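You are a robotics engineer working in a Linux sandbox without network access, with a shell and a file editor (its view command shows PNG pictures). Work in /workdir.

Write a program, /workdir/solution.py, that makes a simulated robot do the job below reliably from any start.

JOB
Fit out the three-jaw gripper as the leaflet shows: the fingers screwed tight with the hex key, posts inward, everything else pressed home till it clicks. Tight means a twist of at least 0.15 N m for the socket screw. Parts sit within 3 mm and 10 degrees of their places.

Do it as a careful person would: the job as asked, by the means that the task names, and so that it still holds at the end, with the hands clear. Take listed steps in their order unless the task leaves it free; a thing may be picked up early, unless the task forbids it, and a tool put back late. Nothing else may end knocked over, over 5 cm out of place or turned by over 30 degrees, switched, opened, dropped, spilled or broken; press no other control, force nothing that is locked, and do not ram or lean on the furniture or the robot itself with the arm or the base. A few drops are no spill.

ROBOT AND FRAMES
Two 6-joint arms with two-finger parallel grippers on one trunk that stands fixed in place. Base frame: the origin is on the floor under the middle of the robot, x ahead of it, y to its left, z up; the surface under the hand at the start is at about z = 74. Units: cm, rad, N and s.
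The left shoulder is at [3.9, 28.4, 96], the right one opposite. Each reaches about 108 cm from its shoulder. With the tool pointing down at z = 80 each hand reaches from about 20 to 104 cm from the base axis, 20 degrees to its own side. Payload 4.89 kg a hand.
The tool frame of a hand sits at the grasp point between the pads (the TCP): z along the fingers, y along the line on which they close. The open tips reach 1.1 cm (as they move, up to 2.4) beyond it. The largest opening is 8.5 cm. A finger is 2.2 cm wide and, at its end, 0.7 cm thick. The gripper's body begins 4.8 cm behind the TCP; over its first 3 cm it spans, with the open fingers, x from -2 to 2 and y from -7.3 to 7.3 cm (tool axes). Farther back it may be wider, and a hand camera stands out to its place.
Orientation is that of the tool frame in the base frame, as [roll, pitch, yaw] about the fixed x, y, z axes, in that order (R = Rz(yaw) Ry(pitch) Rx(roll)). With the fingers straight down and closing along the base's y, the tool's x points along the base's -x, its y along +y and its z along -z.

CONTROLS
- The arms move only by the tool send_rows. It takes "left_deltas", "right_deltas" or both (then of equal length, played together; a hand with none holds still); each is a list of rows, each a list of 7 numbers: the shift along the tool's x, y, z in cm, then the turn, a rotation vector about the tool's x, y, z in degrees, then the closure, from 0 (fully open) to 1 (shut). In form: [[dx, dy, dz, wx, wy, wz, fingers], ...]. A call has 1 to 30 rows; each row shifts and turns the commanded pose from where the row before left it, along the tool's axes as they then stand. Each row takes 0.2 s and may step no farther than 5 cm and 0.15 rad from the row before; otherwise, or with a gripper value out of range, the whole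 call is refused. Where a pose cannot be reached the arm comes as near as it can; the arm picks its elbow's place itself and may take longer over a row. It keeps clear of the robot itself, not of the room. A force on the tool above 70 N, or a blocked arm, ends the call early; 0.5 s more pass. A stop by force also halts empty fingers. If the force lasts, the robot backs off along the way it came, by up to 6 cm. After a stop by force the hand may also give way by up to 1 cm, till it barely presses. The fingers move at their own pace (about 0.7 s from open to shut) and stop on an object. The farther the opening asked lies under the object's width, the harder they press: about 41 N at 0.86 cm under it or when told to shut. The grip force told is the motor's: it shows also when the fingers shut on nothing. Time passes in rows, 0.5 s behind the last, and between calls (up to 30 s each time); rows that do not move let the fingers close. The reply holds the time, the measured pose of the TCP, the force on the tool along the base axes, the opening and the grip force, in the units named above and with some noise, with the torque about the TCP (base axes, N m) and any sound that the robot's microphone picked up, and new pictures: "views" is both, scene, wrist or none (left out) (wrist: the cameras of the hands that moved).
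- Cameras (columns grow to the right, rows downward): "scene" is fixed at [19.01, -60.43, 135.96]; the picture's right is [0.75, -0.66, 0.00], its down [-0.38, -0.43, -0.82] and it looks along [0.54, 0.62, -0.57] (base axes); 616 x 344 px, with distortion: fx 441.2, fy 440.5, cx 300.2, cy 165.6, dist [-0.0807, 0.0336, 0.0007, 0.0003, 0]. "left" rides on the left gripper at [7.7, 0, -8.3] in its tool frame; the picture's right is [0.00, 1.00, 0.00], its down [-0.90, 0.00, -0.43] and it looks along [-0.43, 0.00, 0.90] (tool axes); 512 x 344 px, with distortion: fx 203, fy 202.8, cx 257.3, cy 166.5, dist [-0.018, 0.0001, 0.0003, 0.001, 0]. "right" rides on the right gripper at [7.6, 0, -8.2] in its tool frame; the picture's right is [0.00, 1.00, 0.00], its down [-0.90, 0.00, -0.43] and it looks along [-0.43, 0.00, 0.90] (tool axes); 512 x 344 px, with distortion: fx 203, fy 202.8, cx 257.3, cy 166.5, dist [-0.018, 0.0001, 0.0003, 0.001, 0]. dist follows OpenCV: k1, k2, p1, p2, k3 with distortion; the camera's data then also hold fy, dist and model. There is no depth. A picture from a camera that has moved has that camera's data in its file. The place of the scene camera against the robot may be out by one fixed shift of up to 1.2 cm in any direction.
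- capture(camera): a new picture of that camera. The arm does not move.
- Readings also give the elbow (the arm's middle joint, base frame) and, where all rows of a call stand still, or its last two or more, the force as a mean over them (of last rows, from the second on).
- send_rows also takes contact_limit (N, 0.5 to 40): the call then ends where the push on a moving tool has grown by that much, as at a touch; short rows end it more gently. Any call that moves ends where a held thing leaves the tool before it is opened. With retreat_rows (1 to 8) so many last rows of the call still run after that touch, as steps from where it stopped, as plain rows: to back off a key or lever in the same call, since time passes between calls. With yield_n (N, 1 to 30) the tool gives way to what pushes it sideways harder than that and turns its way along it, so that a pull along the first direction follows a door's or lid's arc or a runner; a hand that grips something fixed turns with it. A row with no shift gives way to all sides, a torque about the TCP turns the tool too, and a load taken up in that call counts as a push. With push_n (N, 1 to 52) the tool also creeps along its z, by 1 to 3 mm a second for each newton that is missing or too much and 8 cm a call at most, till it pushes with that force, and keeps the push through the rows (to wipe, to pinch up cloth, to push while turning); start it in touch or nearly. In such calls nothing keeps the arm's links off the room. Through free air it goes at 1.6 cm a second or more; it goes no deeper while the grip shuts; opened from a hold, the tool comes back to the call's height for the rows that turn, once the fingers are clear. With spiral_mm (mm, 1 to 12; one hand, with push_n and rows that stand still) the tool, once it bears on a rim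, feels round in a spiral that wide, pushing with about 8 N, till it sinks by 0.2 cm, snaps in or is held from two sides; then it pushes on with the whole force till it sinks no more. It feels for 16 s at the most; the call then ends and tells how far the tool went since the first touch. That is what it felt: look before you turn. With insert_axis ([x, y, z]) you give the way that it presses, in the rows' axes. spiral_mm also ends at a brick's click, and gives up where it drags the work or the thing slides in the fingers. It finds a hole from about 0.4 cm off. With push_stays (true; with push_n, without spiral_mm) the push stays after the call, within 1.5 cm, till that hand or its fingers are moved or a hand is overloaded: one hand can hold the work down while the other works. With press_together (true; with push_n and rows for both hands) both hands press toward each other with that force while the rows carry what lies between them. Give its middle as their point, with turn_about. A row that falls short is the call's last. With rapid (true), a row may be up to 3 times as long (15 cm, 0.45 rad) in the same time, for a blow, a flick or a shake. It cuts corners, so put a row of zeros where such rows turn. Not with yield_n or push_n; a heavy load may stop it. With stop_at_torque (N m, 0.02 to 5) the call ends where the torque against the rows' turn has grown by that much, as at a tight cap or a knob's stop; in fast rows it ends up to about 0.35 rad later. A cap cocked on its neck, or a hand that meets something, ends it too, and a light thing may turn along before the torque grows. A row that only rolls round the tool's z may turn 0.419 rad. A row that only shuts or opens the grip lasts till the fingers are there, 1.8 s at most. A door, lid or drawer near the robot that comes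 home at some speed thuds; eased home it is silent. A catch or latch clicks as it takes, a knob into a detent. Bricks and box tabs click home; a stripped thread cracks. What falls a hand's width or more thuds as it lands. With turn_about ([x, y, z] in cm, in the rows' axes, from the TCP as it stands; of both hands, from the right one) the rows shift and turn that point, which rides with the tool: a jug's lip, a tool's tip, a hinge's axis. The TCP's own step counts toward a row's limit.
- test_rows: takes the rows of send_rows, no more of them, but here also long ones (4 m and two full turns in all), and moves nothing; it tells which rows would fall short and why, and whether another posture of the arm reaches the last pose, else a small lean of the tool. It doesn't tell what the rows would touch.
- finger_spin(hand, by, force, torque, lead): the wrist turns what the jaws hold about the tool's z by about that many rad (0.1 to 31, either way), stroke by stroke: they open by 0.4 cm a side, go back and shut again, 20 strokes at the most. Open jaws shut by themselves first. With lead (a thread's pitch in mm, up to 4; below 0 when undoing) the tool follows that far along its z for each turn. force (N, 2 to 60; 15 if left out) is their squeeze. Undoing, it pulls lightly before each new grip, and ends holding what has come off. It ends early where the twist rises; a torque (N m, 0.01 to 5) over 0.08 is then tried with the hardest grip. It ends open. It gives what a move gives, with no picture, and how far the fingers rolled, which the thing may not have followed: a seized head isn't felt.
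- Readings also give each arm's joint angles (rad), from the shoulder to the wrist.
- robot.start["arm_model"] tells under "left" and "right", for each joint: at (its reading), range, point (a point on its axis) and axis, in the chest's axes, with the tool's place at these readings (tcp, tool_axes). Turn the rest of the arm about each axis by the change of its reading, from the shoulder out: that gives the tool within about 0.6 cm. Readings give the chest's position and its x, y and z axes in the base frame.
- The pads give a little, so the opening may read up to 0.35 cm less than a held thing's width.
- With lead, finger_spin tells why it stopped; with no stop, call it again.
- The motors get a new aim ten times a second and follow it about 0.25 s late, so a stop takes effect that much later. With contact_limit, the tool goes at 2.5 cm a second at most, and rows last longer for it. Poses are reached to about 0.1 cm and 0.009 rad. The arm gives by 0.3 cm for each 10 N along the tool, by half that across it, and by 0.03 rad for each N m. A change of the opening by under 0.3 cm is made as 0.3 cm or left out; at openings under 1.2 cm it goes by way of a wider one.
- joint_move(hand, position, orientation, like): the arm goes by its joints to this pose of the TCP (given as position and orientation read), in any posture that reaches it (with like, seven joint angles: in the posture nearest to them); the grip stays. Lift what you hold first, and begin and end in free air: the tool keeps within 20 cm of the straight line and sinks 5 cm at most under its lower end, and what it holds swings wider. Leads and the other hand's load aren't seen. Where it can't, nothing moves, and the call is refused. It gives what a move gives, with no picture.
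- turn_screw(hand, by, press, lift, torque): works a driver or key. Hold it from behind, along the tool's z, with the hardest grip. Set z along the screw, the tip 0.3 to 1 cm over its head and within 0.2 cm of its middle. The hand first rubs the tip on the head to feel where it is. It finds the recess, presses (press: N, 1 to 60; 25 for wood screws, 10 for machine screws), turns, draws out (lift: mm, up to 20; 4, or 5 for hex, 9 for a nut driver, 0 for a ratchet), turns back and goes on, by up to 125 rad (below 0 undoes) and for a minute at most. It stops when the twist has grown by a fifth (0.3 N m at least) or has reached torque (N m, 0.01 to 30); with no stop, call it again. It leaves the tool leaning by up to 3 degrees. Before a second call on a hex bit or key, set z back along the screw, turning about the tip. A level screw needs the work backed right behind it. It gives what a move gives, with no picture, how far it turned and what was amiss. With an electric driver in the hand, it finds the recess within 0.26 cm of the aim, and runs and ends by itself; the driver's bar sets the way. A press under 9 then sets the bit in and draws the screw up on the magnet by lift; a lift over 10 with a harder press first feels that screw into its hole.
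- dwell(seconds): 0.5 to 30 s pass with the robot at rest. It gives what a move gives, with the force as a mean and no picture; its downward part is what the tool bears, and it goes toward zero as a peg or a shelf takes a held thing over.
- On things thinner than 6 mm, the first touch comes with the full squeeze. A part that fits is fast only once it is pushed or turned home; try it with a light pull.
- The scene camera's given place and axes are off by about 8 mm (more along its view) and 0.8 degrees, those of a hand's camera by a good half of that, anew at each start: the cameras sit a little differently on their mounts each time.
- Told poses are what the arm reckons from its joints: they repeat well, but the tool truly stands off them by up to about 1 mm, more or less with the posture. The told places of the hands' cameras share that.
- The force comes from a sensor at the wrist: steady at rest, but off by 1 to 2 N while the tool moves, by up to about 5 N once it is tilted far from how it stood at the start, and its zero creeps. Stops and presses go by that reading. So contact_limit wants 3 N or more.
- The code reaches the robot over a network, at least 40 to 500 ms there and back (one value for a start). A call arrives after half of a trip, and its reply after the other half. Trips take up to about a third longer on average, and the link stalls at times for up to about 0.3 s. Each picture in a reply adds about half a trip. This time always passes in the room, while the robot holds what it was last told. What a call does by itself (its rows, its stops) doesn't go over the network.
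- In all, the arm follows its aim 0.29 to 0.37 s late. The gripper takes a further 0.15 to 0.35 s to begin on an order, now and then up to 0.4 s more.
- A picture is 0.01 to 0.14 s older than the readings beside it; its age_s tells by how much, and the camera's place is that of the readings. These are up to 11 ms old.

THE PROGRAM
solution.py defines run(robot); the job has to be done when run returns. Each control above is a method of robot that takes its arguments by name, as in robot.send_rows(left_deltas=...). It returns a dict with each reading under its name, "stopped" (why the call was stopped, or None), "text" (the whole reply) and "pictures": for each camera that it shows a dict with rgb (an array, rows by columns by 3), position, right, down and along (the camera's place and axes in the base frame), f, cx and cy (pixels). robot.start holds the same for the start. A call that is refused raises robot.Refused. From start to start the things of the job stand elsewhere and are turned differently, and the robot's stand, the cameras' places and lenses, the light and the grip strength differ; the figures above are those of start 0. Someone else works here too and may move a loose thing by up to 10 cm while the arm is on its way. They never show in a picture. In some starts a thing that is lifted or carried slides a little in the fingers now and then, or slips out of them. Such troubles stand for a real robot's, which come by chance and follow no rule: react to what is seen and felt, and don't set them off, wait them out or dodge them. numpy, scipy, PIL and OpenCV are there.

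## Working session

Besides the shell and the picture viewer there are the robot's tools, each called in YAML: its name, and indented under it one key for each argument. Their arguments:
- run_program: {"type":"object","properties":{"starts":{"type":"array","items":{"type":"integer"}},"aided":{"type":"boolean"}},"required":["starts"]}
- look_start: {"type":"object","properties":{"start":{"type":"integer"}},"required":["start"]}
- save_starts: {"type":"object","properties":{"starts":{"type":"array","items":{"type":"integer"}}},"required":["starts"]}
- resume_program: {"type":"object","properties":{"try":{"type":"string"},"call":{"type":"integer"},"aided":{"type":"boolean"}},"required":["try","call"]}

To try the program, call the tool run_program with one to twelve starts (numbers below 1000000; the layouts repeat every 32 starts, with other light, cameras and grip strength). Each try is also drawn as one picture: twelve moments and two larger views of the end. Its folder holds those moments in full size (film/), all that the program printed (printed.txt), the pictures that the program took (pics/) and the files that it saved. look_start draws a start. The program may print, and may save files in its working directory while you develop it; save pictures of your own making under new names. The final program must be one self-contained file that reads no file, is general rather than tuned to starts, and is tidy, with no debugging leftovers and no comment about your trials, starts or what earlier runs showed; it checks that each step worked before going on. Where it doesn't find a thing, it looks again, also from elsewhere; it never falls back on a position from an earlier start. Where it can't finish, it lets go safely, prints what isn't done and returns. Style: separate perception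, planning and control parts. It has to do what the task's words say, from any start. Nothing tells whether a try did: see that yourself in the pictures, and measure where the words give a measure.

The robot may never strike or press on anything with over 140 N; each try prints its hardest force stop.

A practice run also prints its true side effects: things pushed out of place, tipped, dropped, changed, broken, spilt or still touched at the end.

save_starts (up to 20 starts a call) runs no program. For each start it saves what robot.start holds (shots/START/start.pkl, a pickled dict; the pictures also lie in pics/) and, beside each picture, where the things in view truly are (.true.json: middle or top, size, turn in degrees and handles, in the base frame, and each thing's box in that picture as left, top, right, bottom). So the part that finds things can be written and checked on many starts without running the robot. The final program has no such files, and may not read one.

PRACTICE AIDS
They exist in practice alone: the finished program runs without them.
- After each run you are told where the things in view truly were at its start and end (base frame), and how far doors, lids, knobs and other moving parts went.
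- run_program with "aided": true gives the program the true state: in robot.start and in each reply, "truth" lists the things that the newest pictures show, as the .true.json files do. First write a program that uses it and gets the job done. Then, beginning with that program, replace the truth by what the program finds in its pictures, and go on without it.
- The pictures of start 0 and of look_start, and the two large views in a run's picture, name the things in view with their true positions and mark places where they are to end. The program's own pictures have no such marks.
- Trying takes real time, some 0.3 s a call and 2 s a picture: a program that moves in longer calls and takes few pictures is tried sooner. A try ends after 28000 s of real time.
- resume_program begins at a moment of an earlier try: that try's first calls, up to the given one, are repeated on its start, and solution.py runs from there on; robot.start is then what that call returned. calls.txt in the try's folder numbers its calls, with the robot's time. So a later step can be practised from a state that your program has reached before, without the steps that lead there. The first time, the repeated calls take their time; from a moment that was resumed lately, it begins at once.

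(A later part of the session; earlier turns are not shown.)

```bash
cd /workdir && cat src/b_see.py
```

```text
# ======================================================================
# Perception
# ======================================================================

class View:
    """A hand camera's picture, with the tool pose at which it was taken."""

    def __init__(self, picture, hand, tool_pose, mount, gap):
        self.hand, self.tool, self.mount, self.gap = hand, tool_pose, mount, gap
        self.rgb = picture["rgb"].astype(np.float32)
        self.focal = vec(picture["f"], picture.get("fy", picture["f"]))
        self.centre = vec(picture["cx"], picture["cy"])
        self.dist = vec(*picture.get("dist", [0] * 5))
        self.shape = self.rgb.shape[:2]

    @property
    def camera(self):
        return self.tool @ self.mount

    def project(self, points, camera=None):
        c = (camera or self.camera).local(points)
        depth = np.maximum(c[..., 2], 0.3)
        x, y = c[..., 0] / depth, c[..., 1] / depth
        r2 = np.minimum(x * x + y * y, 4)
        k1, k2, p1, p2 = self.dist[:4]
        k = 1 + k1 * r2 + k2 * r2 * r2
        x_, y_ = np.clip(x, -2, 2), np.clip(y, -2, 2)
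        return np.stack([x * k + 2 * p1 * x_ * y_ + p2 * (r2 + 2 * x_ * x_),
                         y * k + 2 * p2 * x_ * y_ + p1 * (r2 + 2 * y_ * y_)], -1) * self.focal + self.centre

    def on_plane(self, pixels, z):
        """Where the rays through these pixels meet a level plane."""
        xy = (np.asarray(pixels, float) - self.centre) / self.focal
        ideal = xy
        for _ in range(2):
            r2 = (ideal ** 2).sum(-1, keepdims=True)
            ideal = xy / (1 + self.dist[0] * r2 + self.dist[1] * r2 * r2)
        camera = self.camera
        rays = np.concatenate([ideal, np.ones_like(ideal[..., :1])], -1) @ camera.R.T
        return camera.p + rays * ((z - camera.p[2]) / np.minimum(rays[..., 2], -1e-3))[..., None]

    def ground(self):
        return self.on_plane(np.stack(np.indices(self.shape)[::-1], -1), TABLE)

    def cover(self, solids, grow=0):
        """The pixels that these solids cover."""
        mask = np.zeros(self.shape, np.uint8)
        camera = self.camera
        for solid in solids:
            points = solid.corners()
            if camera.local(points)[:, 2].min() < 1:
                points = solid.skin(solid.half.max() / 4)
                points = points[camera.local(points)[:, 2] > 0.5]
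            if len(points) > 2:
                hull = cv2.convexHull(np.round(self.project(points) * 16).astype(np.int32))
                cv2.fillConvexPoly(mask, hull, 1, shift=4)
        if grow:
            mask = cv2.dilate(mask, cv2.getStructuringElement(cv2.MORPH_ELLIPSE, (2 * grow + 1,) * 2))
        return mask > 0

    def own_hand(self, grow=4):
        return self.cover(placed(hand_solids(self.gap)[:-1], self.tool), grow)

    def colour(self, blur):
        """Brightness, warmth (red over blue) and greenness, all as logarithms."""
        r, g, b = np.moveaxis(np.log(cv2.GaussianBlur(self.rgb, (0, 0), blur) + 4), -1, 0)
        return np.dstack([(r + g + b) / 3, r - b, g - (r + b) / 2])


def sample(image, pixels, outside=0.0):
    """Bilinear samples of an image at (column, row) places."""
    flat = np.asarray(pixels, np.float32).reshape(-1, 2)
    count = len(flat)
    flat = np.pad(flat, ((0, -count % 1024), (0, 0))).reshape(-1, 1024, 2)
    values = cv2.remap(image.astype(np.float32), flat, None, cv2.INTER_LINEAR,
                       borderMode=cv2.BORDER_CONSTANT, borderValue=(outside,) * 4)
    return values.reshape(-1, *image.shape[2:])[:count].reshape(*pixels.shape[:-1], *image.shape[2:])


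def grid(xs, ys, z=0.0):
    return np.array([(x, y, z) for x in xs for y in ys], float)


def table_colour(colour, usable):
    """The commonest warm colour among the usable pixels."""
    pixels = colour[usable][::3]
    pixels = pixels[pixels[:, 1] > 0.12]
    if len(pixels) < 200:
        raise Failed("the table is not in view")
    mode = np.median(pixels, axis=0)
    for _ in range(4):
        distance = norm((pixels - mode) / vec(0.5, 0.1, 0.04))
        mode = np.median(pixels[distance <= np.median(distance)], axis=0)
    return mode


def find_fixture(views):
    """The fixture's rough pose, by its pattern of dark, steel and bare table, and how well it fits."""
    around = grid(np.arange(-13, 10, 1.5), np.arange(-11, 31, 1.5))
    apart = clearance(FIXTURE, around)
    tops = lambda solids: np.vstack([p[p[:, 2] > p[:, 2].max() - 0.01] for p in (
        Solid(s.pose, s.half - vec(0.5, 0.5, 0), s.is_round).skin(1.3) for s in solids)])
    dark = tops([BODY, *TRAYS])
    pattern = [dark[clearance(TOWER[3:], dark) > 0.8], tops([PORT_BLOCK, *JAW_BARS]),
               around[(apart > 1) & (apart < 3)]]
    evidence = []
    for view in views:
        colour, ground, free = view.colour(1.0), view.ground(), ~view.own_hand(12)
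        table = table_colour(colour, free & (np.abs(ground[..., 1]) < 45) & (norm(ground[..., :2]) < 100))
        light, warmth = colour[..., 0] - table[0], colour[..., 1] / table[1]
        grey = np.clip(3 - 4.5 * warmth, -1, 1)
        maps = [np.minimum(grey, np.clip(-4 * light, -1, 1)), np.minimum(grey, np.clip(4 * light + 1, -1, 1)), -grey]
        evidence.append([m * free for m in maps])

    def best_of(places, yaws):
        scores = np.zeros((len(yaws), len(places)))
        for row, yaw in zip(scores, yaws):
            for view, maps in zip(views, evidence):
                for points, image in zip(pattern, maps):
                    row += sample(image, view.project(places[:, None] + points @ turn(UP, yaw).T)).mean(1)
        i, j = np.unravel_index(scores.argmax(), scores.shape)
        return Pose(places[j], turn(UP, yaws[i])), scores[i, j] / 3

    pose, _ = best_of(grid(np.arange(32, 92, 1.5), np.arange(-24, 24.1, 1.5), TABLE), [-12, 0, 12])
    near = np.arange(-2, 2.1, 0.4)
    return best_of(pose.p + grid(near, near), heading(pose.R[:, 0]) + np.arange(-8, 9, 2))


def fixture_edges():
    """Points on the fixture's sharpest edges, each with the way to the bright side of it."""
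    def rim(centre, radius, count, bright_outside=True):
        points = ring(radius, centre[2], count, centre)
        return points, unit(points - centre) * (1 if bright_outside else -1)

    def border(solid, spacing):
        points, inward = [], []
        for axis, sign in itertools.product((0, 1), (1, -1)):
            for along in np.arange(0.4 - solid.half[1 - axis], solid.half[1 - axis] - 0.3, spacing):
                q = solid.half * sign * np.eye(3)[axis] + along * np.eye(3)[1 - axis] + solid.half * UP
                points.append(solid.pose @ q)
                inward.append(-sign * solid.pose.R[:, axis])
        return np.array(points), np.array(inward)

    edges = [border(bar, 0.45) for bar in JAW_BARS] + [border(PORT_BLOCK, 0.55)]
    edges += [rim(UP * JAW_TOP, 1.4, 20, False), rim(UP * JAW_TOP, 0.85, 16)]
    for jaw in JAWS:
        edges += [rim(jaw @ vec(PIN_RADIUS, 0, JAW_TOP), 0.52, 12), rim(jaw @ vec(SCREW_RADIUS, 0, JAW_TOP), 0.38, 8)]
    return [np.vstack(column) for column in zip(*edges)]


def hidden(solids, points, eye):
    """Which points these solids hide from the eye."""
    steps = np.arange(0.4, 9, 0.4)[:, None, None]
    return clearance(solids, points + steps * unit(eye - points)).min(0) < -0.05


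def find_edges(view, image, points, across, reach):
    """Searches across each model edge for the steepest rise of the image; gives pixels, normals and rises."""
    pixels = view.project(points)
    along = unit(view.project(points + 0.02 * np.cross(across, UP)) - pixels)
    normal = np.c_[-along[:, 1], along[:, 0]]
    normal *= np.sign((normal * (view.project(points + 0.02 * across) - pixels)).sum(1))[:, None]
    offsets = np.arange(-reach - 0.75, reach + 0.76, 0.25)
    profile = sample(image, pixels[:, None] + offsets[:, None] * normal[:, None], np.nan)
    rise = np.nan_to_num(profile[:, 6:] - profile[:, :-6])
    peak, rows = np.clip(rise.argmax(1), 1, rise.shape[1] - 2), np.arange(len(rise))
    before, top, after = (rise[rows, peak + k] for k in (-1, 0, 1))
    between = np.clip(0.5 * (before - after) / np.minimum(before - 2 * top + after, -1e-6), -1, 1)
    found = pixels + (offsets[3:-3][peak] + 0.25 * between)[:, None] * normal
    return found, normal, np.where((top >= before) & (top >= after), top, 0)


def calibrate(views, fixture):
    """Fits one hand's camera mount and the fixture's pose, as that hand reckons it, to its views.

    The mount is corrected in place. Gives the fixture's pose and the share of edges that fit."""
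    points, across = fixture_edges()
    mount = views[0].mount
    greys = [cv2.GaussianBlur(view.rgb.mean(2), (0, 0), 0.6) for view in views]
    usable = []
    for view in views:
        world = fixture @ points
        blocked = sample(view.own_hand(14), view.project(world), 1) > 0
        usable.append(~blocked & ~hidden(placed(TOWER, fixture), world, view.camera.p))
    state, rough = np.zeros(11), fixture
    spread = vec(0.5, 0.5, 0.5, 0.3, 0.3, 0.3, 2, 2, 0.05, 3, 0.5)

    def poses(s):
        return CAMERA_MOUNT @ Pose(s[:3], turn(s[3:6])), rough @ Pose(s[6:9], turn(UP, s[9]))

    for reach, farthest in ((14, 22), (10, 22), (6, 22), (3, 22), (5, 60), (3.5, 60), (2.5, 60), (2, 60), (2, 60)):
        matches = []
        for view, grey, use in zip(views, greys, usable):
            found, normal, rise = find_edges(view, grey, fixture @ points[use], across[use] @ fixture.R.T, reach)
            good = (rise > 0.05 * np.median(grey)) & (norm(view.camera.p - fixture @ (UP * JAW_TOP)) < farthest)
            matches.append((points[use][good], found[good], normal[good]))

        def misfit(s):
            camera, frame = poses(s)
            errors = [((view.project(frame @ model, view.tool @ camera) - found) * normal).sum(1) + s[10]
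                      for view, (model, found, normal) in zip(views, matches)]
            return np.concatenate([*errors, np.tile(0.1 * s / spread, 4), np.tile(3 * s[8], 100)])

        state = least_squares(misfit, state, loss="cauchy", f_scale=max(0.35, reach / 6), max_nfev=8).x
        camera, fixture = poses(state)
        mount.p, mount.R = camera.p, camera.R
    fitting = np.abs(misfit(state)[:sum(len(model) for model, _, _ in matches)]) < 0.8
    return fixture, fitting.sum() / max(1, sum(use.sum() for use in usable))


@dataclass(eq=False)
class Part:
    kind: Kind
    pose: Pose
    quality: float = 0.0    # how plainly it shows, up to about 0.6
    looks: list = field(default_factory=list)

    @property
    def solids(self):
        return placed(self.kind.solids + (KEY_STAND if self.kind is KEY else []), self.pose)

    @property
    def plain(self):
        return self.quality > (0.1 if self.kind in (PIN, SCREW) else 0.22)

    @property
    def axis(self):
        return self.pose.R[:, 2]


def sharpness(ray):
    """How much a view from that far and that steep is worth; 1 from 25 cm straight above."""
    return (25 * np.maximum(ray[..., 2], 0) / (ray ** 2).sum(-1)) ** 3


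def plan_view(views, images, points):
    """The mean of what the views show at these points, and the weight behind it; NaN pixels do not count."""
    total, weight = np.zeros(points.shape[:-1]), np.zeros(points.shape[:-1])
    for view, image in zip(views, images):
        seen = sample(image, view.project(points), np.nan)
        w = np.isfinite(seen) * sharpness(view.camera.p - points)
        total += w * np.nan_to_num(seen)
        weight += w
    return total / (weight + 1e-6), weight


class Bench:
    """What stands fast: the fixture, the table's edges, the leaflet, and what has been mounted so far."""

    def __init__(self, fixtures, views):
        self.fixtures = fixtures
        self.frame = Pose(np.mean([f.p for f in fixtures.values()], axis=0), fixtures["left"].R)
        self.mounted, self.parts = [], []
        bare, paper = [], []
        for view in views:
            colour, free = view.colour(1.0), ~view.own_hand() & ~view.cover(placed(FIXTURE, self.frame))
            near = norm(self.frame.local(view.ground()) / vec(20, 45, 1)) < 1
            light, warmth, green = np.moveaxis(colour - table_colour(colour, free & near), -1, 0)
            bare.append(np.where(free, (np.abs(warmth) < 0.14) & (np.abs(green) < 0.05), np.nan))
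            paper.append(np.where(free, (warmth < -0.15) & (light > 0.25), np.nan))
        self.front = -self.table_end(views, bare, -X, 15, np.arange(-35, 36, 2.0))
        self.back = self.table_end(views, bare, X, 10, np.r_[32:46:1.0, -46:-32:1.0], share=0.6)
        self.left = self.table_end(views, bare, Y, 35, np.arange(-10, 16, 1.0))
        self.right = -self.table_end(views, bare, -Y, 35, np.arange(-15, 11, 1.0))
        self.leaflet = self.find_leaflet(views, paper)

    def table_end(self, views, bare, way, start, across, share=0.5):
        """How far the bare table goes from the hub in one direction."""
        steps = np.arange(start, 80, 0.5)
        points = steps[:, None, None] * way + across[:, None] * np.cross(UP, way)
        seen = plan_view(views, bare, self.frame @ points)[0].mean(1)
        return steps[np.argmax(ndimage.maximum_filter1d(seen, 5, origin=-2) < share)]

    def find_leaflet(self, views, paper):
        """The leaflet as a leaning slab on a foot, placed by the white rim along its lower edge."""
        def contrast(poses, inside, outside):
            points = np.array([pose @ np.vstack([inside, outside]) for pose in poses])
            seen = plan_view(views, paper, self.frame @ points)[0]
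            return poses[np.argmax(seen[:, :len(inside)].mean(1) - seen[:, len(inside):].mean(1))]

        along = np.arange(-15, 16, 1.5)
        edge = contrast([Pose([x, 0, 0], turn(UP, yaw)) for x in np.arange(9, 30, 0.25) for yaw in range(-16, 17)],
                        grid([0.3, 0.7], along), grid([-0.3, -1], along))
        edge = contrast([edge @ Pose([0, y, 0]) for y in np.arange(-12, 12.1, 0.5)],
                        grid([0.3, 0.7], [-20.5, -19, -17, 17, 19, 20.5]), grid([0.3, 0.7], [-25, -23, -22, 22, 23, 25]))
        slab = box(0, 33, -21.5, 21.5, -0.8, 0.3).placed(Pose(R=turn(Y, -55)))
        return placed([slab, box(-0.2, 20, -22, 22, 0, 0.6)], self.frame @ edge)

    def floor(self, points):
        """The height of what a part would lie on: the table, the base plate or a tray."""
        local = self.frame.local(points)
        height = np.zeros(local.shape[:-1])
        for solid in (PLATE, *TRAYS):
            over = (np.abs(local - solid.pose.p) < solid.half)[..., :2].all(-1)
            height[over] = 2 * solid.half[2]
        return TABLE + height

    def near_fixture(self, point, margin=2.0):
        return clearance(FIXTURE, self.frame.local(point)) < margin

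    def room(self):
        """The table, the wall at its left, the stores behind, and the leaflet."""
        return [*placed([box(self.front, 80, self.right, self.left, -10, 0),
                         box(-90, 80, self.left + 1.5, self.left + 20, -10, 150),
                         box(self.back, 80, self.right, self.left, 0, 13),
                         box(self.back + 13, 80, self.right, self.left, 0, 60)], self.frame),
                *self.leaflet]

    def obstacles(self, but=None):
        things = [part for part in self.mounted + self.parts if part is not but]
        return [*self.room(), *placed(FIXTURE, self.frame), *(s for t in things for s in t.solids)]


def smooth_over(image, weight, sigma):
    """A blur that draws only on the weighted pixels."""
    size = image.shape[1::-1]
    stack = cv2.resize(np.dstack([image * weight[..., None], weight]).astype(np.float32), None,
                       fx=0.25, fy=0.25, interpolation=cv2.INTER_AREA)
    stack = cv2.GaussianBlur(stack, (0, 0), sigma / 4) + 0.01 * cv2.GaussianBlur(stack, (0, 0), sigma)
    stack = cv2.resize(stack, size)
    return stack[..., :-1] / (stack[..., -1:] + 1e-6)


def ramp(value, none, full):
    return np.clip((value - none) / (full - none), 0, 1)


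class Look:
    """A view turned into maps of how much each pixel looks like each material, NaN where it cannot tell."""

    def __init__(self, view, bench):
        self.view, frame = view, bench.fixtures[view.hand]
        colour = view.colour(0.6)
        ground = frame.local(view.ground())
        scale = view.focal[0] / (view.camera.p[2] - TABLE)
        low = placed([PLATE, *TRAYS], frame)
        lids = [Solid(s.pose.ahead(s.half[2]), s.half * vec(1, 1, 0)) for s in low]
        on_table = ((ground[..., 0] > bench.front + 0.7) & (ground[..., 0] < bench.back - 0.5)
                    & (ground[..., 1] > bench.right + 1.5) & (ground[..., 1] < bench.left - 1.5))
        self.clear = ~view.own_hand() & ~view.cover(bench.leaflet, 2)
        tall = placed([*TOWER, NOOK], frame) + [s for part in bench.mounted for s in part.solids]
        free = self.clear & on_table & ~view.cover(tall, 2)
        table = free & ~view.cover(low, 2)
        plate = free & view.cover(lids, 2) & ~view.cover(placed(BOLTS + TRAY_HOLES, frame), 1)
        plate &= ~ndimage.binary_dilation(view.cover(low) & ~view.cover(lids))

        usual = table_colour(colour, table)
        off = np.abs(colour - usual)
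        plain = table & (off[..., 1] < 0.16) & (off[..., 2] < 0.06)
        for _ in range(2):
            base = smooth_over(colour, plain, 2.2 * scale)
            off = np.abs(colour - base)
            plain = table & (off[..., 0] < 0.3) & (off[..., 1] < 0.09) & (off[..., 2] < 0.05)
        light, warmth, green = np.moveaxis(colour - np.where(table[..., None], base, usual), -1, 0)
        dark, pale = ramp(light, -0.3, -1.1), ramp(warmth, -0.04, -0.3) * ramp(light, -0.7, -0.35)
        if plate.sum() > 50:
            shade = self.plate_shade(colour[..., 0], plate & view.cover(lids), frame, scale)
            dark = np.where(plate, ramp(shade, -0.03, -0.6), dark)
            pale = np.where(plate, ramp(shade, 0.15, 0.7) * ramp(warmth, -0.12, -0.25), pale)
        tinted = np.maximum(ramp(warmth, -0.6, -0.9), ramp(np.abs(green), 0.1, 0.2))
        yellow = ramp(green, 0.1, 0.5)
        self.maps = {name: np.where(where, value, np.nan).astype(np.float32) for name, value, where in (
            ("black", dark * (1 - ramp(warmth, 0.15, 0.4)) * (1 - tinted), table | plate),
            ("steel", pale * (1 - tinted), table | plate),
            ("grey", ramp(warmth, -0.1, -0.35), table),
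            ("blue", ramp(warmth, -0.45, -1.1), free),
            ("red", ramp(green, -0.05, -0.35), free),
            ("amber", ramp(warmth, 0.08, 0.6) * ramp(green, 0.0, 0.05), free),
            ("yellow", yellow * ramp(green - 0.3 * warmth, -0.02, 0.05), self.clear))}

    def plate_shade(self, light, plate, frame, scale):
        """Brightness against the bare plate, which darkens toward the foot of the gripper's body."""
        points = frame.local(self.view.on_plane(np.argwhere(plate)[:, ::-1], TABLE + PLATE_TOP))
        shadow = np.zeros_like(light)
        shadow[plate] = np.exp(-np.maximum(clearance(TOWER[:2], points), 0) / 1.2)
        plain, depth = plate, 0.0
        for _ in range(4):
            smooth = smooth_over(np.dstack([light, shadow]), plain, 2 * scale)
            a, b = light - smooth[..., 0], shadow - smooth[..., 1]
            depth = np.clip((a * b)[plain].sum() / ((b * b)[plain].sum() + 1), -1.5, 0)
            shade = a - depth * b
            plain = plate & (np.abs(shade) < max(0.12, np.quantile(np.abs(shade[plate]), 0.7)))
        return shade

    def hide(self, part):
        """Takes a part that is accounted for out of the maps."""
        covered = self.view.cover(part.solids, 2)
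        for image in self.maps.values():
            image[covered] = np.nan


class Outline:
    """Scores poses of a part in one look, by how much more of its materials lies inside its outline than around it."""
    RIM = 0.45

    def __init__(self, look, kind, near):
        self.view, self.camera, self.kind = look.view, look.view.camera, kind
        corners = [solid.corners() for solid, _ in kind.pieces]
        self.corners, self.splits = np.vstack(corners), np.cumsum([len(c) for c in corners])[:-1]
        self.middles = np.array([solid.pose.p for solid, _ in kind.pieces])
        self.materials = sorted({material for _, material in kind.pieces if material})
        self.labels = [self.materials.index(material) + 2 if material else 0 for _, material in kind.pieces]
        self.per_cm = self.view.focal[0] / max(self.camera.local(near)[2], 3)
        self.fine = int(np.clip(round(28 / self.per_cm), 1, 4))
        self.per_cm *= self.fine

        reach = norm(self.corners).max() + 1.4
        pixels = self.view.project(near + reach * unit(np.array(list(itertools.product((-1, 0, 1), repeat=3)))))
        self.low = np.clip(np.floor(pixels.min(0)), 0, vec(*self.view.shape[::-1]) - 4).astype(int)
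        high = np.clip(np.ceil(pixels.max(0)), self.low + 4, self.view.shape[::-1]).astype(int)
        maps = [look.maps[name][self.low[1]:high[1], self.low[0]:high[0]] for name in self.materials]
        around = np.max([m for m, name in zip(maps, self.materials) if name != "black" or len(maps) == 1], axis=0)
        self.layers = [cv2.resize(np.dstack([np.nan_to_num(m), np.isfinite(m)]).astype(np.float32), None,
                                  fx=self.fine, fy=self.fine) for m in (around, *maps)]

    def measure(self, pose):
        """The score and the area that was seen, both in square cm."""
        pixels = (self.view.project(pose @ self.corners, self.camera) - self.low + 0.5) * self.fine - 0.5
        hulls = [cv2.convexHull(h) for h in np.split(np.round(pixels * 16).astype(np.int32), self.splits)]
        image = np.zeros(self.layers[0].shape[:2], np.uint8)
        cv2.polylines(image, hulls, True, 1, max(2, round(2 * self.RIM * self.per_cm)), shift=4)
        order = range(len(hulls))
        if self.kind.lies:
            order = np.argsort(-norm(pose @ self.middles - self.camera.p))
        for i in order:
            cv2.fillConvexPoly(image, hulls[i], self.labels[i], shift=4)
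        sums = []
        for label, layer in enumerate(self.layers, 1):
            mask = cv2.compare(image, label, cv2.CMP_EQ)
            sums.append(vec(*cv2.mean(layer, mask)[:2]) * cv2.countNonZero(mask) / self.per_cm ** 2)
        rim, (evidence, area) = sums[0], np.sum(sums[1:], axis=0)
        return evidence - area * (0.2 + (rim[0] + 0.15) / (rim[1] + 0.3)), area


def climb(score, start, steps, rounds):
    """Maximises a score by steps along each axis that are halved when none helps."""
    best, top = np.array(start, float), score(np.array(start, float))
    for halving in range(rounds):
        for _ in range(8):
            before = top
            for move in np.diag(steps) / 2 ** halving:
                for sign in (1, -1):
                    value = score(best + sign * move)
                    if value > top:
                        best, top = best + sign * move, value
                        break
            if top == before:
                break
    return best, top


def resting(kind, bench, x, y, yaw, lift=0.0, tilt=0.0):
    """The pose in which a part comes to rest there; a lying part's head points along yaw."""
    if not kind.lies:
        above = 5.5 if kind is KEY else kind.half_length
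        return Pose([x, y, bench.floor(vec(x, y, 0)) + above + lift], turn(UP, yaw))
    along = np.linspace(-1, 1, 21) * kind.half_length
    radius = kind.radius(along)
    props = bench.floor(vec(x, y, 0) + along[:, None] * towards(yaw)) + radius
    slopes = np.linspace(-0.7, 0.7, 71)
    heights = (props - slopes[:, None] * along).max(1)
    i = np.argmin(heights + slopes * np.average(along, weights=radius ** 2))
    tilt += np.degrees(np.arctan(slopes[i]))
    return Pose([x, y, heights[i] + lift], turn(UP, yaw) @ turn(Y, 90 - tilt))


def fit_part(kind, near, looks, bench, behind=0.0):
    """The resting pose near a point that fits the best of the looks best; its middle may lie behind that point."""
    first = resting(kind, bench, *near[:2], 0)
    outlines = [Outline(look, kind, first.p) for look in looks]
    worth = np.array([o.measure(first)[1] * sharpness(o.camera.p - first.p) for o in outlines])
    order = [i for i in np.argsort(-worth)[:6] if worth[i] > 0.1 * worth.max()]
    outlines = [outlines[i] for i in order]
    tower = placed(TOWER, bench.frame) if bench.near_fixture(near, 3) else []
    spine = np.linspace(-1, 1, 5)[:, None] * UP * kind.half_length

    def score(state, count=6):
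        pose = resting(kind, bench, *state)
        value = sum(o.measure(pose)[0] for o in outlines[:count])
        if tower and kind.lies:
            value -= 10 * max(0, 0.25 - clearance(tower[:2], pose @ spine).min())
        return value

    def rough(state):
        return score(state, 3)

    yaws = [0] if kind is PAD else range(0, 360, 20)
    starts = sorted(([*(near - behind * towards(yaw))[:2], yaw] for yaw in yaws), key=rough)[-2:]
    states = [climb(rough, start, [0.4, 0.4, 12], 3)[0] for start in starts]
    if len(yaws) > 1:
        states.append(climb(rough, max(states, key=score) + vec(0, 0, 180), [0.4, 0.4, 12], 3)[0])
    state = climb(score, max(states, key=score), [0.12, 0.12, 3], 3)[0]
    if kind.lies and tower and len(outlines) > 2:
        state = climb(lambda s: score(s) - 0.1 * len(outlines) * (abs(s[3]) + abs(s[4]) / 40),
                      [*state, 0, 0], [0.16, 0.16, 4, 0.2, 8], 3)[0]
    pose = resting(kind, bench, *state)
    area = sum(o.measure(pose)[1] for o in outlines)
    return Part(kind, pose, score(state) / (area + 1.0), [looks[i] for i in order])


def spots(material, height, looks, bench, count):
    """The places where the looks together show most of a material."""
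    xs, ys = np.arange(bench.front, bench.back, 0.25), np.arange(bench.right, bench.left, 0.25)
    points = bench.frame @ grid(xs, ys).reshape(len(xs), len(ys), 3)
    points[..., 2] = bench.floor(points) + height
    seen, weight = plan_view([look.view for look in looks], [look.maps[material] for look in looks], points)
    seen = ndimage.gaussian_filter(seen * weight / (weight + 0.15), 2.2)
    found = []
    while len(found) < count and seen.max() > 0.2:
        peak = points[np.unravel_index(seen.argmax(), seen.shape)]
        blob = (norm(points - peak) < 3) & (seen > 0.5 * seen.max())
        pieces = ndimage.label(blob)[0]
        blob = pieces == pieces.flat[seen.argmax()]
        found.append(np.average(points[blob], axis=0, weights=seen[blob]))
        seen[ndimage.binary_dilation(blob, iterations=3)] = 0
    return found


def find_parts(looks, bench, wanted):
    """Finds up to the wanted number of each kind, the plainest kinds first; each find hides its pixels."""
    parts = []
    for kinds, material, height, behind in (
            ([KEY], "yellow", 10, 0), ([HOLDER], "grey", 4, 0), ([BLUE], "blue", 0.9, 1), ([RED], "red", 0.9, 1),
            ([PAD, PUSHER], "amber", 1.2, 0), ([FINGER], "steel", 1.2, 0),
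            ([PIN], "steel", 0.6, 0), ([SCREW], "black", 0.55, 0)):
        count = sum(wanted.get(kind, 0) for kind in kinds)
        fits = [fit_part(kind, near, looks, bench, behind)
                for near in (spots(material, height, looks, bench, count + 4) if count else []) for kind in kinds]
        for part in sorted(fits, key=lambda part: -part.quality):
            enough = sum(p.kind is part.kind for p in parts) >= wanted.get(part.kind, 0)
            cores = np.array([solid.pose.p for solid in part.solids])
            taken = any(clearance(p.solids, cores).min() < 0.2 for p in parts)
            if part.plain and not enough and not taken:
                parts.append(part)
                for look in looks:
                    look.hide(part)
    return parts


def find_key_tip(view, length):
    """The tip of the held key in the tool frame, given how far it reaches; None if it does not show.

    Against the bare table the shaft is a dark stub beyond the handle."""
    xs, ys = np.arange(-1.5, 2.2, 0.02), np.arange(-1.6, 1.6, 0.02)
    red = sample(view.rgb[..., 0], view.project(view.tool @ grid(xs, ys, length).reshape(len(xs), len(ys), 3)))
    dark = np.clip(1 - red / np.median(red[xs > 1.5]), 0, 1)
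    depth = ndimage.gaussian_filter(dark, 3)[:, np.abs(ys) < 0.8].max(1)
    if depth.max() < 0.45:
        return None
    end = np.flatnonzero(depth > depth.max() / 2)[-1]
    across = np.maximum(dark[max(end - 25, 0):end - 5].mean(0) - 0.25, 0)
    return vec(xs[end] - 0.2, np.average(ys, weights=across + 1e-6), length)
```

```bash
cd /workdir && cat src/c_plan.py src/d_control.py
```

```text
# ======================================================================
# Planning
# ======================================================================

TRAVEL = 94.0           # the height at which a hand passes over everything
KEY_TRAVEL = 99.0       # the same with the key in it
PARK = {"left": Pose([50, 35, 102], tool()), "right": Pose([48, -46, 102], tool())}


def first(choices):
    return next(filter(None, choices), None)


def free_yaw(hand, position):
    """The tool's yaw at which the wrist is in the middle of its roll."""
    reach = position[:2] - vec(6, 42 * SIDE[hand])
    return heading(reach) + SIDE[hand] * np.degrees(np.arcsin(13.6 / max(norm(reach), 20)))


def lean_and_yaw(hand, pose):
    """A pose's orientation as a lean from the vertical and a yaw within the wrist's roll."""
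    lean, middle = swing(-UP, pose.R[:, 2]), free_yaw(hand, pose.p)
    return lean, middle + wrap(heading(-turn(-lean) @ pose.R[:, 0]) - middle)


def poses_between(hand, start, end, step):
    """Poses a row apart; the yaw goes the way round that the wrist can follow."""
    a, b = (np.r_[pose.p, *lean_and_yaw(hand, pose)] for pose in (start, end))
    d = b - a
    only_rolls = norm(d[:3]) < 0.1 and norm(d[3:6]) < 0.3
    turning = norm(d[3:6]) + abs(d[6])
    count = max(1, int(np.ceil(max(norm(d[:3]) / step, turning / (22 if only_rolls else 8.4)) - 1e-6)))
    states = [a + d * (i + 1) / count for i in range(count)]
    return [Pose(s[:3], turn(s[3:6]) @ tool(s[6])) for s in states]


def rows_along(hand, path, step):
    rows, last = [], path[0]
    for start, end in zip(path, path[1:]):
        for pose in poses_between(hand, start, end, step):
            change = last.inverse() @ pose
            row = np.r_[change.p, turn_vector(change.R)]
            if abs(row[5]) > 8.5:
                row[:5] = 0
            rows.append(row)
            last = last @ Pose(row[:3], turn(row[3:]))
    return rows


class Arm:
    """One arm's kinematics; angles count from those at which the robot describes it."""

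    def __init__(self, model, chest):
        used = [i for i, axis in enumerate(model["axis"]) if any(axis)]
        self.points = chest @ np.array(model["point"])[used]
        self.axes = np.array(model["axis"])[used] @ chest.R.T
        self.limits = np.degrees(np.array(model["range"]) - np.array(model["at"])[:, None])[used]
        self.tool = chest @ Pose(model["tcp"], np.array(model["tool_axes"]).T)

    def forward(self, angles):
        frame, points, axes = Pose(), [], []
        for point, axis, R in zip(self.points, self.axes, turn(self.axes * angles[:, None])):
            points.append(frame @ point)
            axes.append(frame.R @ axis)
            frame = frame @ Pose(point - R @ point, R)
        return frame @ self.tool, np.array(points), np.array(axes)

    def spine(self, goal):
        """Points along the arm from the elbow to the hand with the tool at a pose; None if that is out of reach."""
        angles = np.zeros(6)
        for _ in range(30):
            pose, points, axes = self.forward(angles)
            z = pose.R[:, 2]
            error = np.r_[goal.p - pose.p, 30 * np.cross(z, goal.R[:, 2])]
            if norm(error) < 0.05:
                break
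            jacobian = np.c_[np.cross(axes, pose.p - points), 30 * (axes - np.outer(axes @ z, z))].T
            step = np.degrees(np.linalg.solve(jacobian.T @ jacobian + 4 * np.eye(6), jacobian.T @ error))
            angles = np.clip(angles + step / max(1, np.abs(step).max() / 25), *(self.limits + vec(10, -10)).T)
        else:
            return None
        if norm((points[3] - points[0])[:2]) < 15.5 or min(points[5, 0], goal.p[0]) < 23:
            return None
        middle = self.limits[5].mean()
        if abs(wrap(turn_vector(goal.R @ pose.R.T) @ axes[5] - middle)) > self.limits[5, 1] - middle - 15:
            return None
        return np.vstack([np.linspace(a, b, 6) for a, b in zip(points[2:], points[3:])])


@cache
def hand_points(gap):
    """Points on the fingers and points on the rest of the hand."""
    solids = hand_solids(gap)
    return np.vstack([s.skin(0.5) for s in solids[:4]]), np.vstack([s.skin(1.2) for s in solids[4:]])


@dataclass
class Grip:
    hand: str
    part: Part
    pose: Pose
    width: float
    opening: float
    ready: bool             # whether the part can go on to its place from this grip, or has to be laid down first

    @property
    def held(self):
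        """The part's pose in the tool frame."""
        return self.pose.inverse() @ self.part.pose

    @property
    def hover(self):
        return self.pose.ahead(-8)


def stands_out(kind):
    """How much of a lying part's head is left free for the second hand."""
    return {PIN: 1.3, SCREW: 1.45}.get(kind, 1.7)


def held_by_head(kind):
    """A lying part's pose in the hand that has taken it over."""
    depth = {PIN: 1.0, SCREW: 0.95}.get(kind, 1.4)
    return Pose([0, 0, tip_reach(2) - depth + kind.half_length], DOWN)


def width_across(kind, z):
    """A part's width under fingers that close across its axis at z."""
    return 2 * float(kind.radius(z + np.linspace(-0.9, 0.9, 7)).max())


def ways_to_hold(part, ready):
    """Each as: the point between the pads, the closing direction, the width, how far the tips may pass, a cost."""
    kind, centre, (along, across, axis) = part.kind, part.pose.p, part.pose.R.T
    if kind is KEY:
        return [(centre + 4.2 * axis, across, 1.9, 1.9, 0)]
    if kind is PAD:
        return [(centre + 0.2 * axis, towards(yaw), 1.8, 0.75, 0) for yaw in range(0, 180, 20)]
    if kind is FINGER:
        bar = centre - 1.6 * axis
        return [(bar + x * along, across, 2.0, 0.5, abs(x)) for x in (0, 0.8)] + [(bar, along, 5.2, 0.5, 4)]
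    across = unit(np.cross(UP, axis))
    deepest = float(kind.radius(kind.half_length)) - 0.12
    if ready:
        z = kind.half_length - stands_out(kind) - 1.1
        return [(centre + z * axis, across, width_across(kind, z), min(deepest, 0.4) if kind is SCREW else deepest, 0)]
    return [(centre + z * axis, turn(UP, skew) @ across, width_across(kind, z), deepest, 2 * abs(z) + abs(skew) / 12)
            for z in (0, 0.8, -0.8) for skew in (0, 20, -20, 40, -40)] + [
        (centre, turn(UP, skew) @ axis, 2 * kind.half_length, deepest, 2 + abs(skew) / 8) for skew in (0, 12, -12)]


def stances(hand, part, ready):
    """Every way worth trying for the fingers to stand round a part, the cheapest first.

    Each as: a cost, the pose of the point midway between the fingertips, the width, how far the tips may pass."""
    lies = part.kind.lies
    rolls = (0,) if ready and not lies else (0, 8, -8, 16, -16) + (() if ready else (26, -26))
    pitches, sides = ((0,), (0,)) if ready else ((0, 12, -12, 24, -24, 36, -36, 48, -48), (0, 0.7, -0.7))
    leans = [(abs(roll) / 8 + abs(pitch) / 15, turn(X, roll) @ turn(Y, pitch)) for roll in rolls for pitch in pitches]
    found = []
    for (point, way, width, deepest, cost), sign in itertools.product(ways_to_hold(part, ready), (1, -1)):
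        y = sign * way
        square = part.axis if ready and lies and part.kind is not SCREW else y
        z = unit(square * square[2] - UP)
        level = np.c_[np.cross(y, z), y, z]
        cost += abs(wrap(heading(-level[:, 0]) - free_yaw(hand, point))) / 200
        for (dearer, lean), x in itertools.product(leans, sides):
            found.append((cost + dearer + abs(x), Pose(point, level @ lean) @ Pose(-x * X), width, deepest))
    return sorted(found, key=lambda stance: stance[0])


class Planner:
    """Chooses grips, places and poses that the arms reach with room to spare."""

    def __init__(self, bench, start):
        chest = Pose(start["chest position"], np.array(start["chest axes"]).T)
        self.bench = bench
        self.arms = {hand: Arm(start["arm_model"][hand], chest) for hand in SIDE}
        self.parked = {hand: np.vstack([self.arms[hand].spine(PARK[hand]), PARK[hand].p]) for hand in SIDE}

    def reaches(self, hand, *poses):
        for pose in poses:
            spine = self.arms[hand].spine(pose)
            if spine is None or clearance(self.bench.room(), spine).min() < 7:
                return False
            if norm(spine[:, None] - self.parked[OTHER[hand]]).min() < 19:
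                return False
        return True

    def nearby(self, point, but=None):
        """The obstacles that a hand at this point could meet, the nearest first."""
        solids = [(s.distance(point), s) for s in self.bench.obstacles(but)]
        return [s for distance, s in sorted(solids, key=lambda pair: pair[0]) if distance < 28]

    @staticmethod
    def has_room(pose, gap, obstacles, margin):
        """Whether the hand stays clear, even if it is off to any side by the margin."""
        fingers, rest = hand_points(round(gap, 1))
        fingers, rest = ((pose @ fingers)[:, None] + ring(margin, 0, 4)), pose @ rest
        for solid in obstacles:
            distance = solid.distance(pose.p)
            if distance < 4 + gap / 2 and solid.distance(fingers).min() < 0.05:
                return False
            if distance < 20 and solid.distance(rest).min() < 0.4 + 1.5 * margin:
                return False
        return True

    def find_grip(self, hand, part, ready, accept=lambda grip: True):
        """The best grip on a part: upright, deep and wide open, as far as its surroundings allow."""
        if not 22 < norm(part.pose.p[:2] - self.arms[hand].points[0, :2]) < 95:
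            return None
        obstacles = self.nearby(part.pose.p, part)
        body = np.vstack([s.skin(0.5) for s in placed(part.kind.solids, part.pose)])
        best, least = None, np.inf
        for cost, tips, width, deepest in stances(hand, part, ready):
            if cost >= least:
                break
            local = tips.local(body)
            between = local[np.abs(local[:, 0]) < 1.15, 1]
            tips, span = tips @ Pose(Y * (between.max() + between.min()) / 2), np.ptp(between)
            grips = [(3 * less + (1.6 / spare) ** 2 - 1, spare / 5,
                      Grip(hand, part, tips.ahead(deepest - less * (deepest - 0.12) - tip_reach(width)),
                           width, min(span + spare, FULL_GAP), ready))
                     for less in (0, 0.3, 0.6, 1) for spare in (1.6, 1.0, 0.6)]
            _, margin, easiest = grips[-1]
            if not (self.has_room(easiest.pose, easiest.opening, obstacles, margin) and accept(easiest)
                    and self.reaches(hand, easiest.pose, easiest.hover.at_height(TRAVEL))):
                continue
            for dearer, margin, grip in sorted(grips, key=lambda choice: choice[0]):
                way_out = [grip.pose.ahead(-2), grip.pose.ahead(-5), grip.hover, grip.hover.shifted(4 * UP)]
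                if (cost + dearer < least and self.has_room(grip.pose, width, obstacles, 0)
                        and all(self.has_room(pose, grip.opening, obstacles, margin) for pose in [grip.pose, *way_out])
                        and all(clearance(obstacles, body + pose.p - grip.pose.p).min() > 0 for pose in way_out)):
                    best, least = grip, cost + dearer
        return best

    def mount_pose(self, hand, kind, held, place, gap):
        """The tool pose that puts a held part at its place on the fixture; round parts may turn as they like."""
        home = self.bench.fixtures[hand] @ place
        obstacles = self.nearby(home.p)
        poses = [home @ Pose(R=turn(UP, yaw)) @ held.inverse() for yaw in ([0] if kind is FINGER else range(0, 360, 15))]
        poses.sort(key=lambda pose: abs(lean_and_yaw(hand, pose)[1] - free_yaw(hand, pose.p)))
        if not self.reaches(hand, poses[0], poses[0].at_height(TRAVEL)):
            return None
        for margin, pose in itertools.product((0.6, 0.3, 0.1), poses[:16]):
            if self.has_room(pose, gap, obstacles, margin):
                return pose
        return None

    def ready_grip(self, hand, part, place):
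        """A grip from which the part can go on to its place: in the same hand, or a lying part in the other."""
        kind = part.kind
        if not kind.lies:
            return self.find_grip(hand, part, True,
                                  lambda g: self.mount_pose(hand, kind, g.held, place, g.width + 1) is not None)
        if self.mount_pose(OTHER[hand], kind, held_by_head(kind), place, 3) is None:
            return None
        return self.find_grip(hand, part, True)

    def any_grip(self, part):
        return first(self.find_grip(hand, part, False) for hand in self.hands_for(part))

    @staticmethod
    def hands_for(part):
        return sorted(SIDE, key=lambda hand: -SIDE[hand] * part.pose.p[1])

    def open_spots(self, hand):
        """Places on bare table where both hands can get at a thing, the roomiest first."""
        bench = self.bench
        spots = bench.frame @ grid(np.arange(bench.front + 7, 8, 1.5), np.arange(-30, 30.1, 1.5))
        spots = spots[spots[:, 0] > 32]
        room = np.minimum(clearance(bench.obstacles()[1:], spots + UP), 7)
        return spots[np.argsort(0.08 * np.abs(spots[:, 1] - 6 * SIDE[hand]) - room)[:40]]

    def lay_down_pose(self, hand, kind, held, gap):
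        """A tool pose that puts a held part on open table."""
        axis = held.R[:, 2]
        if not kind.lies:
            down = -axis
        else:
            down = unit(UP - X) if abs(axis[2]) > 0.8 else unit(UP - axis[2] * axis)
        lean = turn(swing(down, UP))
        for spot, yaw in itertools.product(self.open_spots(hand), (0, 45, -45, 90, -90)):
            turned = Pose(R=tool(free_yaw(hand, spot) + yaw) @ lean)
            part = turned @ held
            lowest = min(s.corners()[:, 2].min() for s in placed(kind.solids, part))
            pose = turned.shifted(spot - vec(*part.p[:2], lowest))
            if self.has_room(pose.shifted(0.5 * UP), gap, self.nearby(spot), 0.6) and self.reaches(hand, pose):
                return pose
        raise Failed(f"there is no room to lay the {kind.name} down")

    def meeting(self, giver, kind, held):
        """The poses of both hands, leaning toward each other, at which one takes the part's head from the other."""
        taker = OTHER[giver]
        head = vec(max(36, self.bench.frame.p[0] - 16), 0, 91)
        taking = Pose(head, turn(X, -45 * SIDE[taker]) @ tool())
        taking = taking.shifted(-taking.R @ (held_by_head(kind) @ (UP * kind.half_length)))
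        R = min((turn(X, -45 * SIDE[giver]) @ tool(yaw) for yaw in (90, -90)),
                key=lambda R: R @ held.R[:, 2] @ taking.R[:, 2])
        R = turn(swing(R @ held.R[:, 2], -taking.R[:, 2])) @ R
        return Pose(head - R @ (held @ (UP * kind.half_length)), R), taking

    def turns_screw(self, hand, place):
        """Whether a hand can work the key over a screw."""
        above = Pose(self.bench.frame @ place.p, tool(free_yaw(hand, self.bench.frame @ place.p)))
        return self.reaches(hand, above.at_height(KEY_TRAVEL), above.at_height(KEY_TRAVEL - 6))

    def gauge_pose(self, hand, length):
        """A tool pose at which the held key's tip stands on open table."""
        for spot in self.open_spots(hand):
            pose = Pose(spot + length * UP, tool(free_yaw(hand, spot)))
            if self.has_room(pose, 2, self.nearby(spot), 0.6) and self.reaches(hand, pose):
                return pose
        raise Failed("there is no room to gauge the key")

    def key_grip(self, key, place):
        """A grip on the key by a hand that can turn this screw, and as many of the others as may be."""
        hands = sorted(self.hands_for(key), key=lambda hand: -sum(self.turns_screw(hand, p) for p in PLACES[SCREW]))
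        return first(self.find_grip(hand, key, True) for hand in hands if self.turns_screw(hand, place))

    def stays_in_reach(self, part):
        """Whether a part could still be taken when all that comes before it is mounted."""
        bench, kinds = self.bench, list(PLACES)
        mounted, parts = bench.mounted, bench.parts
        bench.mounted = [Part(kind, bench.frame @ place) for kind in kinds[:kinds.index(part.kind) + 1]
                         for place in PLACES[kind]]
        bench.parts = []
        grips = [self.find_grip(hand, part, True) for hand in SIDE]
        bench.mounted, bench.parts = mounted, parts
        return any(grips)


# ======================================================================
# Control
# ======================================================================

class Hands:
    """Moves the two hands along paths of poses and keeps track of what they were told."""

    def __init__(self, robot):
        self.robot, self.reply, self.clicks = robot, robot.start, 0
        self.aim = {hand: self.pose(hand) for hand in SIDE}
        self.opening = {hand: 0.0 if self.squeeze(hand) > 10 else self.gap(hand) for hand in SIDE}
        self.headway = {hand: TRAVEL for hand in SIDE}
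        self.mount = {hand: Pose(CAMERA_MOUNT.p, CAMERA_MOUNT.R) for hand in SIDE}

    def pose(self, hand):
        R = Rotation.from_euler("xyz", self.reply[hand + "_orientation"]).as_matrix()
        return Pose(self.reply[hand + "_position"], R)

    def gap(self, hand):
        return float(np.clip(self.reply[hand + "_finger_gap"], 0, FULL_GAP))

    def squeeze(self, hand):
        return self.reply[hand + "_gripper_force"]

    def twist(self, hand):
        return self.reply[hand + "_torque"][2]

    def send(self, rows, views="none", **options):
        """Plays six-number rows at the present openings; tells why they were stopped, if so."""
        count = max(map(len, rows.values()))
        deltas = {}
        for hand, own in rows.items():
            closure = float(np.clip(1 - self.opening[hand] / FULL_GAP, 0, 1))
            own = list(own) + [np.zeros(6)] * (count - len(own))
            deltas[hand + "_deltas"] = [[*map(float, row), closure] for row in own]
        for first in range(0, count, 30):
            piece = {name: own[first:first + 30] for name, own in deltas.items()}
            self.reply = self.robot.send_rows(**piece, **options, views=views if first + 30 >= count else "none")
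            self.clicks += "snap" in str(self.reply.get("heard"))
            if self.reply["stopped"]:
                break
        return self.reply["stopped"]

    def move(self, paths, step=4.5, **options):
        rows = {hand: rows_along(hand, [self.aim[hand], *path], step) for hand, path in paths.items()}
        stopped = self.send(rows, **options)
        for hand, path in paths.items():
            self.aim[hand] = self.reckon_aim(hand, path[-1], bool(stopped) or "push_n" in options)
        return stopped

    def reckon_aim(self, hand, goal, cut_short):
        """Where the commanded pose now lies: at the goal, unless the readings say otherwise."""
        now = self.pose(hand)
        error = now.p - goal.p
        p = goal.p + np.where(np.abs(error) > 0.12, error, 0.25 * error)
        if cut_short:
            p[2] = now.p[2]
        return Pose(p, now.R if norm(turn_vector(now.R.T @ goal.R)) > 0.5 else goal.R)

    def go(self, paths, **options):
        """Moves through free air and makes sure that the hands arrive."""
        for _ in range(3):
            stopped = self.move(paths, **options)
            if stopped:
                raise Failed(f"a move was stopped ({stopped})")
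            if all(is_near(self.pose(hand), path[-1], 0.25, 1.5) for hand, path in paths.items()):
                return
            paths = {hand: [path[-1]] * 3 for hand, path in paths.items()}
        raise Failed("an arm does not get where it should")

    def way_to(self, hand, goal):
        """A path to a pose: straight if it is close by, else up, over and down."""
        now, height = self.aim[hand], self.headway[hand]
        if is_near(now.at_height(0), goal.at_height(0), 1.5, 12):
            return [goal]
        return [now.at_height(max(now.p[2], height)), goal.at_height(max(goal.p[2], height)), goal]

    def travel(self, hand, goal):
        self.go({hand: self.way_to(hand, goal)})

    def touch(self, hand, goal, limit=4, step=0.2):
        """Moves toward a pose until something is felt; tells how far short it ended."""
        self.move({hand: [goal]}, step, contact_limit=limit)
        return norm(self.pose(hand).p - goal.p) if self.reply["stopped"] else 0.0

    def push(self, hand, force, **options):
        """Pushes along the tool for a moment."""
        self.move({hand: [self.aim[hand]] * 4}, push_n=force, **options)

    def roll(self, hand, angle, pivot, pace=12, **options):
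        """Rolls the tool clockwise, as seen from above, about a point that rides with it."""
        count = int(np.ceil(abs(angle) / pace))
        stopped = self.send({hand: [vec(0, 0, 0, 0, 0, angle / count)] * count}, turn_about=pivot.tolist(), **options)
        self.aim[hand] = self.pose(hand)
        return stopped

    def back_off(self, hand, distance):
        """Draws back along the tool from a contact; the commanded pose may lie deeper than the tool does."""
        self.move({hand: [self.aim[hand].ahead(-distance)]}, 1.5)

    def set_gap(self, hand, gap):
        self.opening[hand] = gap
        self.send({hand: [np.zeros(6)]})
        return self.gap(hand)

    def holds(self, hand):
        return self.opening[hand] == 0 and self.gap(hand) > 0.35

    def views(self):
        return [View(picture, hand, self.pose(hand), self.mount[hand], self.gap(hand))
                for hand, picture in self.reply["pictures"].items() if hand in SIDE]

    def look(self, paths):
        """Moves, lets the hands come to rest, and gives what their cameras see."""
        stopped = self.move({hand: [*path, path[-1], path[-1]] for hand, path in paths.items()}, views="wrist")
        if stopped:
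            raise Failed(f"a move was stopped ({stopped})")
        return [view for view in self.views() if view.hand in paths]
```

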